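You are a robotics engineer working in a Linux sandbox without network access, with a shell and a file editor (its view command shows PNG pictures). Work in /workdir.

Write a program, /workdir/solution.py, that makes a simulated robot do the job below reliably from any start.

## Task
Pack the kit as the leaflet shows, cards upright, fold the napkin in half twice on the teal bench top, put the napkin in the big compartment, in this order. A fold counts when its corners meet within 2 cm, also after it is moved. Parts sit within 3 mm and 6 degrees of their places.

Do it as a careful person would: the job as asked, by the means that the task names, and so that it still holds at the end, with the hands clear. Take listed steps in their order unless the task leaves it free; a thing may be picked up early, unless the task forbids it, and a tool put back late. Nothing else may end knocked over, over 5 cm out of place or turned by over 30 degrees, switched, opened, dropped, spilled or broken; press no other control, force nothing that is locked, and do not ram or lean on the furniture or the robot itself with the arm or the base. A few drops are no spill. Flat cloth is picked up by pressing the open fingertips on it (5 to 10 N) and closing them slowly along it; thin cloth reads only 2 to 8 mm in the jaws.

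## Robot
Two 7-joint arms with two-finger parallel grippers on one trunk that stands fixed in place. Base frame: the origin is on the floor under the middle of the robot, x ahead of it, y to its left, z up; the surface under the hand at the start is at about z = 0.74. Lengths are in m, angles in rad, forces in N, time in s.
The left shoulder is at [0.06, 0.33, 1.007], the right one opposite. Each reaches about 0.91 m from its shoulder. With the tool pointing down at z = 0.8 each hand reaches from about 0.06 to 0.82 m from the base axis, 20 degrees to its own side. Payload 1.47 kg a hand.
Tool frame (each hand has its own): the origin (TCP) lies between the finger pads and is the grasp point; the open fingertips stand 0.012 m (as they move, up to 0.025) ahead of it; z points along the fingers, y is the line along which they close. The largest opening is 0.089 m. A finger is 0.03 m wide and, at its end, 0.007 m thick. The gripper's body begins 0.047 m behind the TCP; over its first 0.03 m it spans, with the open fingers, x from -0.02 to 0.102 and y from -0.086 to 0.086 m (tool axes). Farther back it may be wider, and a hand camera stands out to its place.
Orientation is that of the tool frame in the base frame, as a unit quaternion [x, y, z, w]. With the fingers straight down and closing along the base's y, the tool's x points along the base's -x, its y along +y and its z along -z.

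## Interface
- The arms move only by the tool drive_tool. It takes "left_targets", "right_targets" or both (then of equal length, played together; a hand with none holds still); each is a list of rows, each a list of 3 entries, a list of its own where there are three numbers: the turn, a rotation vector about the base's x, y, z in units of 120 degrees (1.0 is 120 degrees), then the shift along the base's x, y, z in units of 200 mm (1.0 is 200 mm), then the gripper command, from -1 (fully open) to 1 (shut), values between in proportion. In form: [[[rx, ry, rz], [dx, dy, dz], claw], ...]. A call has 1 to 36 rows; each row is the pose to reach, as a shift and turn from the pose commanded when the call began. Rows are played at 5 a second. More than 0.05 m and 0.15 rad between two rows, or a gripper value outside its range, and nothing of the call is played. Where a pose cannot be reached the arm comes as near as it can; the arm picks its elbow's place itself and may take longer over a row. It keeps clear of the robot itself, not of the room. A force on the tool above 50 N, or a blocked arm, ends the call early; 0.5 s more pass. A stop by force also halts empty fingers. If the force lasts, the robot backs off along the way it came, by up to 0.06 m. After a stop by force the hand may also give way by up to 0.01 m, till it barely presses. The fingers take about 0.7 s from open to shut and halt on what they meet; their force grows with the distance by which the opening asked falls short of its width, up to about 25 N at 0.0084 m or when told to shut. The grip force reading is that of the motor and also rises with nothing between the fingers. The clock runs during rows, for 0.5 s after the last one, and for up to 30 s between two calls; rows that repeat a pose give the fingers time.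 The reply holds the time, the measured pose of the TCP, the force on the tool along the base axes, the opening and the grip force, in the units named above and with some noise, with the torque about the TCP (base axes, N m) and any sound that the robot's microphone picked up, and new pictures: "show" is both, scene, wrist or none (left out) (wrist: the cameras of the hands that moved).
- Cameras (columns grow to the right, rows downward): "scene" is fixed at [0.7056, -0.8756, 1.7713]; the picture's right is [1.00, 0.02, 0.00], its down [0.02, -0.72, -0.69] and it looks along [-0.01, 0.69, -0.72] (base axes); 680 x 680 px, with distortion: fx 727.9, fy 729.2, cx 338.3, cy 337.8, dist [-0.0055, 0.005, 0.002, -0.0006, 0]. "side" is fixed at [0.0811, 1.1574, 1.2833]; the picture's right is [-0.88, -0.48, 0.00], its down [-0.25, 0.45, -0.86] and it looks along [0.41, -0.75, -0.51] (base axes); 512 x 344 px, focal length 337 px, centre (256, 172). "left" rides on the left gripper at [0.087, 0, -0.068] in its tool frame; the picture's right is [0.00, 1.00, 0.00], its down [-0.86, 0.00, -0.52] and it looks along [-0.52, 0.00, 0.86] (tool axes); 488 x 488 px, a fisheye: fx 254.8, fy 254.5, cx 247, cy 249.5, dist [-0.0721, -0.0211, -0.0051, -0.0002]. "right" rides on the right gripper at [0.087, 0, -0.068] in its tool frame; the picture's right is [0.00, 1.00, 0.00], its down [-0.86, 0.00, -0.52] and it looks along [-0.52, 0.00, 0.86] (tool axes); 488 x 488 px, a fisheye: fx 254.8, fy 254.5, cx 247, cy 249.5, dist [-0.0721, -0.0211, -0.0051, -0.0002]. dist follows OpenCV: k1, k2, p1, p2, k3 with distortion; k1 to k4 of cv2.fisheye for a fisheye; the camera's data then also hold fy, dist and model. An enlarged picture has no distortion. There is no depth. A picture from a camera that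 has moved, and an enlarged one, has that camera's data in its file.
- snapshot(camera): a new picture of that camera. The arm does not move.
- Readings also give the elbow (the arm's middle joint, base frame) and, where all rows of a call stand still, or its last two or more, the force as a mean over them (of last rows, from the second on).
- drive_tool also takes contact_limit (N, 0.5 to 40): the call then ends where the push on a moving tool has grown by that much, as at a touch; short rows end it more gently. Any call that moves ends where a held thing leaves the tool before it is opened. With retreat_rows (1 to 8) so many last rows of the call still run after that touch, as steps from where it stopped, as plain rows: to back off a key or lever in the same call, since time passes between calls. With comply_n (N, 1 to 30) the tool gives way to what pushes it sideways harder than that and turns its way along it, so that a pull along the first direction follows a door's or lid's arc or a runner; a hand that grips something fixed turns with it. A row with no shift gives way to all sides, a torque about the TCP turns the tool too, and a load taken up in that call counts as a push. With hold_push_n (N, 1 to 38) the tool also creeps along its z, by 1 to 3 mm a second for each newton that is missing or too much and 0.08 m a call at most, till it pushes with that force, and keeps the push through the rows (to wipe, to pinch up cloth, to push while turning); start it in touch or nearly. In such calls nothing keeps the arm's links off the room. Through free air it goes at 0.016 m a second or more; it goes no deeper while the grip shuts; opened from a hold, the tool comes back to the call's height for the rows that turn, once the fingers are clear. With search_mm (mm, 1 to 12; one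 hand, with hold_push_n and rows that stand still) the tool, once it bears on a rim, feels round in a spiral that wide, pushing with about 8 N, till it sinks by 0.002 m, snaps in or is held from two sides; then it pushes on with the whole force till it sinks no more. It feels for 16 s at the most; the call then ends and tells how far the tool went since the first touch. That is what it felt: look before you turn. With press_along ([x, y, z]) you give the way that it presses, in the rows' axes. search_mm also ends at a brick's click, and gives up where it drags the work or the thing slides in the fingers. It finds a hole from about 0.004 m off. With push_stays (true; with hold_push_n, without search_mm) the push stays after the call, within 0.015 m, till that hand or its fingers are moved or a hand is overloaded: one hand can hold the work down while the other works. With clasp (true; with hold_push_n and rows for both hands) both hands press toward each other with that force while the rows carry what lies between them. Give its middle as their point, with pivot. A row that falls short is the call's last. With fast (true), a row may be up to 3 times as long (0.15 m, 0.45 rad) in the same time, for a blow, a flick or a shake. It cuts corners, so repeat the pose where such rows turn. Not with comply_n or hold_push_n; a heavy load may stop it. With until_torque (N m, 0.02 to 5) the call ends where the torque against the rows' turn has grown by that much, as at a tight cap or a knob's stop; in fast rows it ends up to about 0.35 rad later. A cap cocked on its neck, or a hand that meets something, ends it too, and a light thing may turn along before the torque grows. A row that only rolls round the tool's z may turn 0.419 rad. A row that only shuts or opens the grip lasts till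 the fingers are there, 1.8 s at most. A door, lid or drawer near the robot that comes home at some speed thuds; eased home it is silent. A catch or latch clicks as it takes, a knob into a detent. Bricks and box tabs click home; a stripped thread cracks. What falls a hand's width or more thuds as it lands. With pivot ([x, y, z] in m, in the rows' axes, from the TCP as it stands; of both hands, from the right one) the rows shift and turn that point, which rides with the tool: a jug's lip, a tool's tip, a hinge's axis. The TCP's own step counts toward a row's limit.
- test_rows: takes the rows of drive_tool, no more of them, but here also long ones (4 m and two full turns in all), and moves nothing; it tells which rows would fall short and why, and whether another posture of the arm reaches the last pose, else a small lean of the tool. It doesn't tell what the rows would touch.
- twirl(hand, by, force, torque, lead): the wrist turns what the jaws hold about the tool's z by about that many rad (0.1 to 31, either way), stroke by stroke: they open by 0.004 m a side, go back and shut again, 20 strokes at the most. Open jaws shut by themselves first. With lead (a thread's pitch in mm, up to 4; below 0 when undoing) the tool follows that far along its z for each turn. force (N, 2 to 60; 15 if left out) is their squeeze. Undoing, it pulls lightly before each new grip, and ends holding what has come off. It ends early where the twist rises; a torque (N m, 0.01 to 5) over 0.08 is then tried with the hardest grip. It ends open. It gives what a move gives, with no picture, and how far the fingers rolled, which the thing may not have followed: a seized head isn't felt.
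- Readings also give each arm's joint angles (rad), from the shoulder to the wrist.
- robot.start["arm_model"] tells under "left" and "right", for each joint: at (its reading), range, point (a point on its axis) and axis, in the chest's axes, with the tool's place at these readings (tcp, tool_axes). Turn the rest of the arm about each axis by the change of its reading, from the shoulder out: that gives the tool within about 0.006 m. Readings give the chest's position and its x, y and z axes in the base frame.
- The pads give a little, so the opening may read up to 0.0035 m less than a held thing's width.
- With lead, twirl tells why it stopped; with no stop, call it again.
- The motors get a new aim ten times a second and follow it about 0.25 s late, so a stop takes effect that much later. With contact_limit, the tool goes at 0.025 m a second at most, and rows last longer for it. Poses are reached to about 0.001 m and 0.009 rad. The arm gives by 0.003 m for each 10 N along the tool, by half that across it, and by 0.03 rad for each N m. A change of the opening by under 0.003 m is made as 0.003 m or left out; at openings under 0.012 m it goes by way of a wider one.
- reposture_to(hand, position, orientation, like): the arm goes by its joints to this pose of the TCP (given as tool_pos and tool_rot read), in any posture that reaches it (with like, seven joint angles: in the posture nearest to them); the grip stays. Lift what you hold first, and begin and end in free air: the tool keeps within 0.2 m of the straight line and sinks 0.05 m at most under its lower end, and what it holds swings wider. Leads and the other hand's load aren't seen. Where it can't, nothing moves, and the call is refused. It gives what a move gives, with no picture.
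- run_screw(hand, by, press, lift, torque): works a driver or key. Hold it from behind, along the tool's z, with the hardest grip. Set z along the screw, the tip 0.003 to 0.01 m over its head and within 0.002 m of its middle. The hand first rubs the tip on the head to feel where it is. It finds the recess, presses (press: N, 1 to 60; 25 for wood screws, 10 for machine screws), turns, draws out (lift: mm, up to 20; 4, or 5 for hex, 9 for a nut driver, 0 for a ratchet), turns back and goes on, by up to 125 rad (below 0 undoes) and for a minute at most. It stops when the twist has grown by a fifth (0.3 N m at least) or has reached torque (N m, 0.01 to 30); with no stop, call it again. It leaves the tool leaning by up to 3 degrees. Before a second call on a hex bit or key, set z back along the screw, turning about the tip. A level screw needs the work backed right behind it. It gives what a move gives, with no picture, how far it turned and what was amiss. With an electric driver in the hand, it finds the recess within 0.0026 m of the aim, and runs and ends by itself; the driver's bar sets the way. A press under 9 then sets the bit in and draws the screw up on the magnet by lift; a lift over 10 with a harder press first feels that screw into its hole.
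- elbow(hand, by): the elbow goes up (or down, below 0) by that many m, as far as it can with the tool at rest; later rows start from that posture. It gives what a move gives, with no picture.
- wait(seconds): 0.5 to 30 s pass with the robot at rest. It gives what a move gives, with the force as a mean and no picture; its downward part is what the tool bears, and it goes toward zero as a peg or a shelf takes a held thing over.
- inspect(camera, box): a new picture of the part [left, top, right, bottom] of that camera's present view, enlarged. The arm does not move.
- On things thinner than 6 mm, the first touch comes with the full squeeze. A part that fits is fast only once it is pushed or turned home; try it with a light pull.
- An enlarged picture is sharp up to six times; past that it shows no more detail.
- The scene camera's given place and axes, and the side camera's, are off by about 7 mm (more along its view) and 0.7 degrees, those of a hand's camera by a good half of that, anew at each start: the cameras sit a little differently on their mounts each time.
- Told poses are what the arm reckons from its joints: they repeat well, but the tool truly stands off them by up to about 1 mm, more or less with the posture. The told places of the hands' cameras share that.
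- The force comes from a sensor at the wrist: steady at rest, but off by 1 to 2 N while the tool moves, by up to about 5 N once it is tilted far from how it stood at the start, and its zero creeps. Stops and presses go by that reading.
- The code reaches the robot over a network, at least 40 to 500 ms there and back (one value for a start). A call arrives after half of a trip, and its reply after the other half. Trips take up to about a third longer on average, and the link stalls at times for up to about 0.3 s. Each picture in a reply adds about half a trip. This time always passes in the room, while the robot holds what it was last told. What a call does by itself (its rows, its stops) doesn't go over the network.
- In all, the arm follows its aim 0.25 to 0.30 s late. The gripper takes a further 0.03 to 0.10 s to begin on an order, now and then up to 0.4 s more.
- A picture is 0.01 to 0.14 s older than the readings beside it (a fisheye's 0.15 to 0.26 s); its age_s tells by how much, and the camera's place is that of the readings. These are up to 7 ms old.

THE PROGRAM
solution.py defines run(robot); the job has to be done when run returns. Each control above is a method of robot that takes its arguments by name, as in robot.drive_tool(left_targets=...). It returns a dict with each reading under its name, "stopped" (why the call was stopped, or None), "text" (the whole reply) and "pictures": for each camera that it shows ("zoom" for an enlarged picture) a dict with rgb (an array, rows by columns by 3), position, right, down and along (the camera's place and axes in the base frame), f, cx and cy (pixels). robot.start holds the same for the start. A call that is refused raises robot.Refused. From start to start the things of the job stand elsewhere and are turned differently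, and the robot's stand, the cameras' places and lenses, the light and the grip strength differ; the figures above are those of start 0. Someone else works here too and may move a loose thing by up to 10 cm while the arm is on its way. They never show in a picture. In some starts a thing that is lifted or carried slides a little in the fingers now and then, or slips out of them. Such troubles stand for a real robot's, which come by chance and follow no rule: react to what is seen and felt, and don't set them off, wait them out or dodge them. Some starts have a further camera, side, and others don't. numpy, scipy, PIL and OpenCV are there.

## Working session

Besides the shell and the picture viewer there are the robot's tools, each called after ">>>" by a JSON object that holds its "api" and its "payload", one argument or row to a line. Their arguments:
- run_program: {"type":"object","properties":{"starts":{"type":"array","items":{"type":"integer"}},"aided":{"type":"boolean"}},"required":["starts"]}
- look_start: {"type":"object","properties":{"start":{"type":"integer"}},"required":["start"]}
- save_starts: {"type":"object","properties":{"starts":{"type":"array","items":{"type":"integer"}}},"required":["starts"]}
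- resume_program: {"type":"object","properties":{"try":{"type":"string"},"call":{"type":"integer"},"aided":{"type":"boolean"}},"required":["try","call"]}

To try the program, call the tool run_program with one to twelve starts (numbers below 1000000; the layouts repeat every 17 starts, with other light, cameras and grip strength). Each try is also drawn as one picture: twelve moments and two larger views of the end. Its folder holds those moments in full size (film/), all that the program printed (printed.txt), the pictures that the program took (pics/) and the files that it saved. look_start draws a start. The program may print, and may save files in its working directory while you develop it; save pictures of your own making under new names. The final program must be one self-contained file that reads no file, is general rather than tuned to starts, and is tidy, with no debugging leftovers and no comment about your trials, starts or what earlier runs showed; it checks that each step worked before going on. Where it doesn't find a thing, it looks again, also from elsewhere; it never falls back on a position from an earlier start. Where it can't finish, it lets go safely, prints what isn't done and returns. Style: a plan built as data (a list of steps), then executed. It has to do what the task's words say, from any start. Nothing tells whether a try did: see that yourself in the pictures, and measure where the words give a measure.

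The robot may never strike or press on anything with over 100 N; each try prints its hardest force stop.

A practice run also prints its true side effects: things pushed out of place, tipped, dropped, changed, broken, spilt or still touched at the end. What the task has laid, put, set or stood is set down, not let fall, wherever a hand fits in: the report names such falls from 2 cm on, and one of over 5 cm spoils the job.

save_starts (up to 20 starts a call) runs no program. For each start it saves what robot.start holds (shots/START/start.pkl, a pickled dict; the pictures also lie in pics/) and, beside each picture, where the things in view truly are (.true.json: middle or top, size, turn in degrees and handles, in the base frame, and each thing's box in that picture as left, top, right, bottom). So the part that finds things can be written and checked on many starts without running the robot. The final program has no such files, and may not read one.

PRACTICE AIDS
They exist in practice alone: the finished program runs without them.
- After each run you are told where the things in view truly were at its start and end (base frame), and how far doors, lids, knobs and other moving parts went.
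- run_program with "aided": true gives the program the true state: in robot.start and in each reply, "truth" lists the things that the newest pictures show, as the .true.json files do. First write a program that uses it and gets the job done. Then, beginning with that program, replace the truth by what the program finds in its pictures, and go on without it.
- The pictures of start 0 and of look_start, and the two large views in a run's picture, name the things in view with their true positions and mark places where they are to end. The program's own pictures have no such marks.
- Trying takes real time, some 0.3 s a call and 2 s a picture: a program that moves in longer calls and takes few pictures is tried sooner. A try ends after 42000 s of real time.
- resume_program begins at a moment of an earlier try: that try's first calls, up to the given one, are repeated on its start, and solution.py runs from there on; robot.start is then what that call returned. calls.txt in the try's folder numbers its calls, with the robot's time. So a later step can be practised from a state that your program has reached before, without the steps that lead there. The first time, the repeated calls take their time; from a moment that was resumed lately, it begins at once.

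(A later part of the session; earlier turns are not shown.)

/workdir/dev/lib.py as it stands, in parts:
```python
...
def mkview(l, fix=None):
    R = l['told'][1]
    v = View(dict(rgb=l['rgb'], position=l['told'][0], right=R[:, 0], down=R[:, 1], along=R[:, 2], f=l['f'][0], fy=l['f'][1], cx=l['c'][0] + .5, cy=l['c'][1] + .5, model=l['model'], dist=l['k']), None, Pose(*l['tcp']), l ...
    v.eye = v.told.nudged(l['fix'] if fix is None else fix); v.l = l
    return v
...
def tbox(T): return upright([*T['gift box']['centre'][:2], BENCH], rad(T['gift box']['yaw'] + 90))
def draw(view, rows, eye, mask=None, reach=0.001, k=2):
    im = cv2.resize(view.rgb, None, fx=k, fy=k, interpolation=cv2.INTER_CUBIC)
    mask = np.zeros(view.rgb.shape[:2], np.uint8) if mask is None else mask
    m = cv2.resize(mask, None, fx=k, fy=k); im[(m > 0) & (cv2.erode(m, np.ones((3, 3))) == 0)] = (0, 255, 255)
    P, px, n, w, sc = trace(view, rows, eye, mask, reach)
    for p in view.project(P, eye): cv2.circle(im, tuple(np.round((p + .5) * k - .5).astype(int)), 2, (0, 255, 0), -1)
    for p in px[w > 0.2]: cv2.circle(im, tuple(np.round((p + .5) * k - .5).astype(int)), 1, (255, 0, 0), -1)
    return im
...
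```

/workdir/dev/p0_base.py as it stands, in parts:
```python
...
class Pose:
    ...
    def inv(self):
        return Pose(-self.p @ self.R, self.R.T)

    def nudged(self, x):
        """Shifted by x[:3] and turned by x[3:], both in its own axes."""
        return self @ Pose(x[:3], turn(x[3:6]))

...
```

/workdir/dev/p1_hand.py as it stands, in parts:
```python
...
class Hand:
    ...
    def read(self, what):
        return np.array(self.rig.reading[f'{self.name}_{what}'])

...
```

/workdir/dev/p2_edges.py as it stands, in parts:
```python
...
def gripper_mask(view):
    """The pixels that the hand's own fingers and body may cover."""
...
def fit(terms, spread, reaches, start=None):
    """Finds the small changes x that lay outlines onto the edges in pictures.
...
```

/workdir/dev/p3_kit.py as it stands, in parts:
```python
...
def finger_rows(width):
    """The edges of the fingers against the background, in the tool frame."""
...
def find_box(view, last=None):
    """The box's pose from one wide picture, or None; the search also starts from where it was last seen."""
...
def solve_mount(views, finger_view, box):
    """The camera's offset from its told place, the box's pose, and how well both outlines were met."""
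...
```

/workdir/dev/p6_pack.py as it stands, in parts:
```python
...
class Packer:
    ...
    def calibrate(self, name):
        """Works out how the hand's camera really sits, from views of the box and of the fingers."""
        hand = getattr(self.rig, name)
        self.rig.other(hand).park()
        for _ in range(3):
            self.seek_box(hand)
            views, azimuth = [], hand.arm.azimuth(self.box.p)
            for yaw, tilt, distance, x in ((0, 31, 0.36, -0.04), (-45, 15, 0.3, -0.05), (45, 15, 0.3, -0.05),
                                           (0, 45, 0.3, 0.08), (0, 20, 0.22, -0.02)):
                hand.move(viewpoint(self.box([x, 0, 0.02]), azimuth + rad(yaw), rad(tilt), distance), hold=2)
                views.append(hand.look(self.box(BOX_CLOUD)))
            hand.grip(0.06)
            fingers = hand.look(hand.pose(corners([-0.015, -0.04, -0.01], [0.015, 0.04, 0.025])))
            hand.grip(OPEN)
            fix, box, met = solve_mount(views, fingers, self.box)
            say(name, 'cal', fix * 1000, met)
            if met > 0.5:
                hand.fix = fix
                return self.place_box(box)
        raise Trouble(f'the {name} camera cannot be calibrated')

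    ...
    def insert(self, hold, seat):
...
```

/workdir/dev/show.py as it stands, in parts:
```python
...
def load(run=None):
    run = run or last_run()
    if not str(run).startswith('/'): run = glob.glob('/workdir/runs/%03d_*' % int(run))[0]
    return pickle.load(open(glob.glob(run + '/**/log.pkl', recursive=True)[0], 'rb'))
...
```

>>> {"api": "run_program", "payload": {
  "starts": [45,47,50,52,54],
  "aided": true
}}

```text
start 45: the program ran to its end; ended at 312 s after 187 calls; force stops 0; side effects: none; picture: runs/074_start45/film.png
truly, at the start (base frame, m): gift box middle [0.576, -0.142, 0.758], turned -85.0 degrees; dill seed jar middle [0.677, -0.525, 0.773], turned -157.0 degrees; mustard seed jar middle [0.644, -0.418, 0.773], turned -173.0 degrees; chilli flake jar middle [0.866, -0.337, 0.773], turned 50.0 degrees; peppercorn jar middle [0.528, -0.514, 0.773], turned -112.0 degrees; garlic bulb middle [0.704, -0.415, 0.766], turned -147.0 degrees; salt pot middle [0.507, -0.441, 0.769], turned 86.0 degrees; vinegar bottle middle [0.365, -0.49, 0.793], turned 17.0 degrees; wooden tamper middle [0.354, -0.382, 0.785], turned -50.0 degrees; box divider middle [0.55, -0.344, 0.767], turned -1.0 degrees; gift card middle [0.72, -0.345, 0.773], turned -1.0 degrees; kit price ticket middle [0.855, -0.428, 0.769], turned -71.0 degrees; napkin middle [0.594, 0.24, 0.742], its own corners [[0.439, 0.393, 0.741], [0.442, 0.087, 0.741], [0.749, 0.084, 0.741], [0.745, 0.399, 0.741]], 92% lying open; teal bench top top [0.613, -0.01, 0.74], turned -90.0 degrees; big compartment top [0.52, -0.147, 0.746], turned -85.0 degrees; divider rack middle [0.605, -0.345, 0.748], turned -1.0 degrees
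truly, at the end (base frame, m): gift box middle [0.576, -0.142, 0.758], turned -85.0 degrees; dill seed jar middle [0.677, -0.525, 0.773], turned -157.0 degrees; mustard seed jar middle [0.644, -0.418, 0.773], turned -173.0 degrees; chilli flake jar middle [0.866, -0.337, 0.773], turned 50.0 degrees; peppercorn jar middle [0.528, -0.514, 0.773], turned -112.0 degrees; garlic bulb middle [0.704, -0.415, 0.766], turned -147.0 degrees; salt pot middle [0.507, -0.441, 0.769], turned 86.0 degrees; vinegar bottle middle [0.365, -0.49, 0.793], turned 17.0 degrees; wooden tamper middle [0.354, -0.382, 0.785], turned -50.0 degrees; box divider middle [0.55, -0.344, 0.767], turned -1.0 degrees; gift card middle [0.72, -0.345, 0.773], turned -1.0 degrees; kit price ticket middle [0.855, -0.428, 0.769], turned -71.0 degrees; napkin middle [0.526, -0.156, 0.75], its own corners [[0.604, -0.08, 0.747], [0.586, -0.084, 0.751], [0.59, -0.078, 0.749], [0.601, -0.077, 0.747]], 25% lying open; teal bench top top [0.613, -0.01, 0.74], turned -90.0 degrees; big compartment top [0.52, -0.147, 0.746], turned -85.0 degrees; cup tread middle [0.488, -0.91, 0.746], turned -90.0 degrees
seen STRIP lower-top A [-5,-1] B [-4,3] | seen SQUARE along [5,6,3] across [-1,8,10] MAX 11 0.26 235 | seen SQUARE along [5,6,4] across [-2,7,9] MAX 11 0.26 257 | seen SQUARE along [6,6,3] across [4,15,18] MAX 19 0.25 305 | stowed SQUARE along [6,6,2] across [5,16,18] MAX 19 0.25 305

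start 47: the program ran to its end; ended at 327 s after 179 calls; force stops 0; side effects: none; picture: runs/074_start47/film.png
truly, at the start (base frame, m): gift box middle [0.539, -0.045, 0.758], turned -94.0 degrees; dill seed jar middle [0.846, -0.418, 0.773], turned -64.0 degrees; mustard seed jar middle [0.859, -0.278, 0.773], turned 66.0 degrees; chilli flake jar middle [0.42, -0.447, 0.773], turned 81.0 degrees; peppercorn jar middle [0.653, -0.426, 0.773], turned 119.0 degrees; garlic bulb middle [0.432, -0.336, 0.766], turned 50.0 degrees; salt pot middle [0.341, -0.279, 0.769], turned -44.0 degrees; vinegar bottle middle [0.591, -0.415, 0.793], turned -179.0 degrees; wooden tamper middle [0.747, -0.411, 0.785], turned 158.0 degrees; box divider middle [0.546, -0.238, 0.767], turned 6.0 degrees; gift card middle [0.715, -0.22, 0.773], turned 6.0 degrees; kit price ticket middle [0.669, -0.351, 0.769], turned -52.0 degrees; napkin middle [0.547, 0.282, 0.742], its own corners [[0.361, 0.395, 0.741], [0.434, 0.098, 0.741], [0.734, 0.166, 0.741], [0.658, 0.471, 0.741]], 92% lying open; teal bench top top [0.613, 0.09, 0.74], turned -90.0 degrees; big compartment top [0.483, -0.041, 0.746], turned -94.0 degrees; cup tread middle [0.488, -0.81, 0.746], turned -90.0 degrees
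truly, at the end (base frame, m): gift box middle [0.539, -0.045, 0.758], turned -94.0 degrees; dill seed jar middle [0.846, -0.418, 0.773], turned -64.0 degrees; mustard seed jar middle [0.859, -0.278, 0.773], turned 66.0 degrees; chilli flake jar middle [0.42, -0.447, 0.773], turned 81.0 degrees; peppercorn jar middle [0.653, -0.426, 0.773], turned 119.0 degrees; garlic bulb middle [0.432, -0.336, 0.766], turned 50.0 degrees; salt pot middle [0.341, -0.279, 0.769], turned -44.0 degrees; vinegar bottle middle [0.591, -0.415, 0.793], turned -179.0 degrees; wooden tamper middle [0.747, -0.411, 0.785], turned 158.0 degrees; box divider middle [0.546, -0.238, 0.767], turned 6.0 degrees; gift card middle [0.715, -0.22, 0.773], turned 6.0 degrees; kit price ticket middle [0.669, -0.351, 0.769], turned -52.0 degrees; napkin middle [0.482, -0.081, 0.759], its own corners [[0.556, -0.084, 0.747], [0.528, -0.013, 0.747], [0.539, -0.027, 0.761], [0.555, -0.082, 0.747]], 15% lying open; teal bench top top [0.613, 0.09, 0.74], turned -90.0 degrees; big compartment top [0.483, -0.041, 0.746], turned -94.0 degrees; cup tread middle [0.488, -0.81, 0.746], turned -90.0 degrees
seen STRIP lower-top A [-5,-1] B [-4,0] | seen SQUARE along [14,10,8] across [-7,-15,-13] MAX 19 0.26 258 | seen SQUARE along [13,10,7] across [-7,-15,-12] MAX 18 0.26 282 | seen SQUARE along [-14,-69,-71] across [11,27,28] MAX 76 0.15 317 | stowed SQUARE along [-13,-67,-69] across [12,31,32] MAX 76 0.15 317

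start 50: the program ran to its end; ended at 101 s after 66 calls; force stops 0; side effects: none; picture: runs/074_start50/film.png
truly, at the start (base frame, m): gift box middle [0.621, -0.134, 0.758], turned -94.0 degrees; dill seed jar middle [0.443, -0.386, 0.773], turned 58.0 degrees; mustard seed jar middle [0.481, -0.544, 0.773], turned 55.0 degrees; chilli flake jar middle [0.851, -0.415, 0.773], turned 173.0 degrees; peppercorn jar middle [0.49, -0.447, 0.773], turned 52.0 degrees; garlic bulb middle [0.681, -0.391, 0.766], turned 88.0 degrees; salt pot middle [0.313, -0.372, 0.769], turned 44.0 degrees; vinegar bottle middle [0.824, -0.316, 0.793], turned -100.0 degrees; wooden tamper middle [0.642, -0.473, 0.785], turned 61.0 degrees; box divider middle [0.528, -0.31, 0.767], turned 1.0 degrees; gift card middle [0.698, -0.305, 0.773], turned 1.0 degrees; kit price ticket middle [0.743, -0.399, 0.769], turned -82.0 degrees; napkin middle [0.617, 0.219, 0.742], its own corners [[0.451, 0.359, 0.741], [0.478, 0.054, 0.741], [0.784, 0.075, 0.741], [0.756, 0.389, 0.741]], 93% lying open; teal bench top top [0.613, -0.01, 0.74], turned -90.0 degrees; big compartment top [0.565, -0.13, 0.746], turned -94.0 degrees; cup tread middle [0.488, -0.91, 0.746], turned -90.0 degrees
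truly, at the end (base frame, m): gift box middle [0.621, -0.134, 0.758], turned -94.0 degrees; dill seed jar middle [0.443, -0.386, 0.773], turned 58.0 degrees; mustard seed jar middle [0.481, -0.544, 0.773], turned 55.0 degrees; chilli flake jar middle [0.851, -0.415, 0.773], turned 173.0 degrees; peppercorn jar middle [0.49, -0.447, 0.773], turned 52.0 degrees; garlic bulb middle [0.681, -0.391, 0.766], turned 88.0 degrees; salt pot middle [0.313, -0.372, 0.769], turned 44.0 degrees; vinegar bottle middle [0.824, -0.316, 0.793], turned -100.0 degrees; wooden tamper middle [0.642, -0.473, 0.785], turned 61.0 degrees; box divider middle [0.528, -0.31, 0.767], turned 1.0 degrees; gift card middle [0.698, -0.305, 0.773], turned 1.0 degrees; kit price ticket middle [0.743, -0.399, 0.769], turned -82.0 degrees; napkin middle [0.617, 0.219, 0.742], its own corners [[0.451, 0.359, 0.741], [0.478, 0.054, 0.741], [0.784, 0.075, 0.741], [0.756, 0.389, 0.741]], 93% lying open; teal bench top top [0.613, -0.01, 0.74], turned -90.0 degrees; big compartment top [0.565, -0.13, 0.746], turned -94.0 degrees; cup tread middle [0.488, -0.91, 0.746], turned -90.0 degrees
TROUBLE calibrate the left camera the left camera cannot be calibrated

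start 52: the program ran to its end; ended at 316 s after 193 calls; force stops 0; side effects: none; picture: runs/074_start52/film.png
truly, at the start (base frame, m): gift box middle [0.61, -0.001, 0.758], turned -91.0 degrees; dill seed jar middle [0.83, -0.345, 0.773], turned 126.0 degrees; mustard seed jar middle [0.333, -0.166, 0.773], turned 85.0 degrees; chilli flake jar middle [0.607, -0.228, 0.773], turned -103.0 degrees; peppercorn jar middle [0.505, -0.236, 0.773], turned 97.0 degrees; garlic bulb middle [0.425, -0.362, 0.766], turned -34.0 degrees; salt pot middle [0.545, -0.326, 0.769], turned -143.0 degrees; vinegar bottle middle [0.655, -0.311, 0.793], turned 87.0 degrees; wooden tamper middle [0.759, -0.345, 0.785], turned -44.0 degrees; box divider middle [0.639, -0.154, 0.767], turned 0.0 degrees; gift card middle [0.809, -0.154, 0.773], turned 0.0 degrees; kit price ticket middle [0.71, -0.23, 0.769], turned -117.0 degrees; napkin middle [0.607, 0.375, 0.742], its own corners [[0.41, 0.469, 0.741], [0.513, 0.181, 0.741], [0.805, 0.278, 0.741], [0.699, 0.575, 0.741]], 92% lying open; teal bench top top [0.613, 0.14, 0.74], turned -90.0 degrees; big compartment top [0.554, -0.001, 0.746], turned -91.0 degrees; cup tread middle [0.488, -0.76, 0.746], turned -90.0 degrees
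truly, at the end (base frame, m): gift box middle [0.61, -0.001, 0.758], turned -91.0 degrees; dill seed jar middle [0.83, -0.345, 0.773], turned 126.0 degrees; mustard seed jar middle [0.333, -0.166, 0.773], turned 85.0 degrees; chilli flake jar middle [0.607, -0.228, 0.773], turned -103.0 degrees; peppercorn jar middle [0.505, -0.236, 0.773], turned 97.0 degrees; garlic bulb middle [0.425, -0.362, 0.766], turned -34.0 degrees; salt pot middle [0.545, -0.326, 0.769], turned -143.0 degrees; vinegar bottle middle [0.655, -0.311, 0.793], turned 87.0 degrees; wooden tamper middle [0.759, -0.345, 0.785], turned -44.0 degrees; box divider middle [0.639, -0.154, 0.767], turned 0.0 degrees; gift card middle [0.809, -0.154, 0.773], turned 0.0 degrees; kit price ticket middle [0.71, -0.23, 0.769], turned -117.0 degrees; napkin middle [0.553, -0.013, 0.75], its own corners [[0.624, 0.061, 0.747], [0.621, 0.068, 0.749], [0.613, 0.072, 0.748], [0.623, 0.062, 0.747]], 24% lying open; teal bench top top [0.613, 0.14, 0.74], turned -90.0 degrees; big compartment top [0.554, -0.001, 0.746], turned -91.0 degrees; cup tread middle [0.488, -0.76, 0.746], turned -90.0 degrees
seen STRIP lower-top A [-4,0] B [-4,0] | seen SQUARE along [4,6,1] across [-4,5,10] MAX 14 0.26 253 | seen SQUARE along [6,8,5] across [-7,2,7] MAX 14 0.26 275 | seen SQUARE along [4,-6,-7] across [-8,2,3] MAX 16 0.24 307 | stowed SQUARE along [4,-6,-7] across [-8,2,3] MAX 16 0.24 307

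start 54: the program ran to its end; ended at 469 s after 214 calls; force stops 0; side effects: none; picture: runs/074_start54/film.png
truly, at the start (base frame, m): gift box middle [0.51, -0.079, 0.758], turned -89.0 degrees; dill seed jar middle [0.599, -0.325, 0.773], turned 15.0 degrees; mustard seed jar middle [0.759, -0.476, 0.773], turned -62.0 degrees; chilli flake jar middle [0.596, -0.38, 0.773], turned 160.0 degrees; peppercorn jar middle [0.459, -0.283, 0.773], turned -54.0 degrees; garlic bulb middle [0.688, -0.356, 0.766], turned -167.0 degrees; salt pot middle [0.444, -0.487, 0.769], turned 60.0 degrees; vinegar bottle middle [0.577, -0.496, 0.793], turned 111.0 degrees; wooden tamper middle [0.905, -0.324, 0.785], turned 159.0 degrees; box divider middle [0.629, -0.26, 0.767], turned 1.0 degrees; gift card middle [0.799, -0.258, 0.773], turned 1.0 degrees; kit price ticket middle [0.759, -0.338, 0.769], turned -105.0 degrees; napkin middle [0.637, 0.262, 0.742], its own corners [[0.471, 0.403, 0.741], [0.497, 0.098, 0.741], [0.803, 0.117, 0.741], [0.777, 0.431, 0.741]], 93% lying open; teal bench top top [0.613, 0.04, 0.74], turned -90.0 degrees; big compartment top [0.454, -0.081, 0.746], turned -89.0 degrees; cup tread middle [0.488, -0.86, 0.746], turned -90.0 degrees
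truly, at the end (base frame, m): gift box middle [0.51, -0.079, 0.758], turned -89.0 degrees; dill seed jar middle [0.599, -0.325, 0.773], turned 15.0 degrees; mustard seed jar middle [0.759, -0.476, 0.773], turned -62.0 degrees; chilli flake jar middle [0.596, -0.38, 0.773], turned 160.0 degrees; peppercorn jar middle [0.459, -0.283, 0.773], turned -54.0 degrees; garlic bulb middle [0.688, -0.356, 0.766], turned -167.0 degrees; salt pot middle [0.444, -0.487, 0.769], turned 60.0 degrees; vinegar bottle middle [0.577, -0.496, 0.793], turned 111.0 degrees; wooden tamper middle [0.905, -0.324, 0.785], turned 159.0 degrees; box divider middle [0.629, -0.26, 0.767], turned 1.0 degrees; gift card middle [0.799, -0.258, 0.773], turned 1.0 degrees; kit price ticket middle [0.759, -0.338, 0.769], turned -105.0 degrees; napkin middle [0.458, -0.09, 0.753], its own corners [[0.531, -0.017, 0.747], [0.532, -0.029, 0.75], [0.534, -0.018, 0.749], [0.53, -0.016, 0.748]], 23% lying open; teal bench top top [0.613, 0.04, 0.74], turned -90.0 degrees; big compartment top [0.454, -0.081, 0.746], turned -89.0 degrees; cup tread middle [0.488, -0.86, 0.746], turned -90.0 degrees
seen STRIP lower-top A [-7,0] B [-6,-2] | seen SQUARE along [13,26,24] across [-2,-10,-8] MAX 28 0.25 342 | seen SQUARE along [14,26,24] across [-3,-11,-9] MAX 28 0.25 371 | seen SQUARE along [11,13,12] across [2,-2,-1] MAX 13 0.23 450 | stowed SQUARE along [11,13,12] across [2,-2,-1] MAX 13 0.23 450
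```

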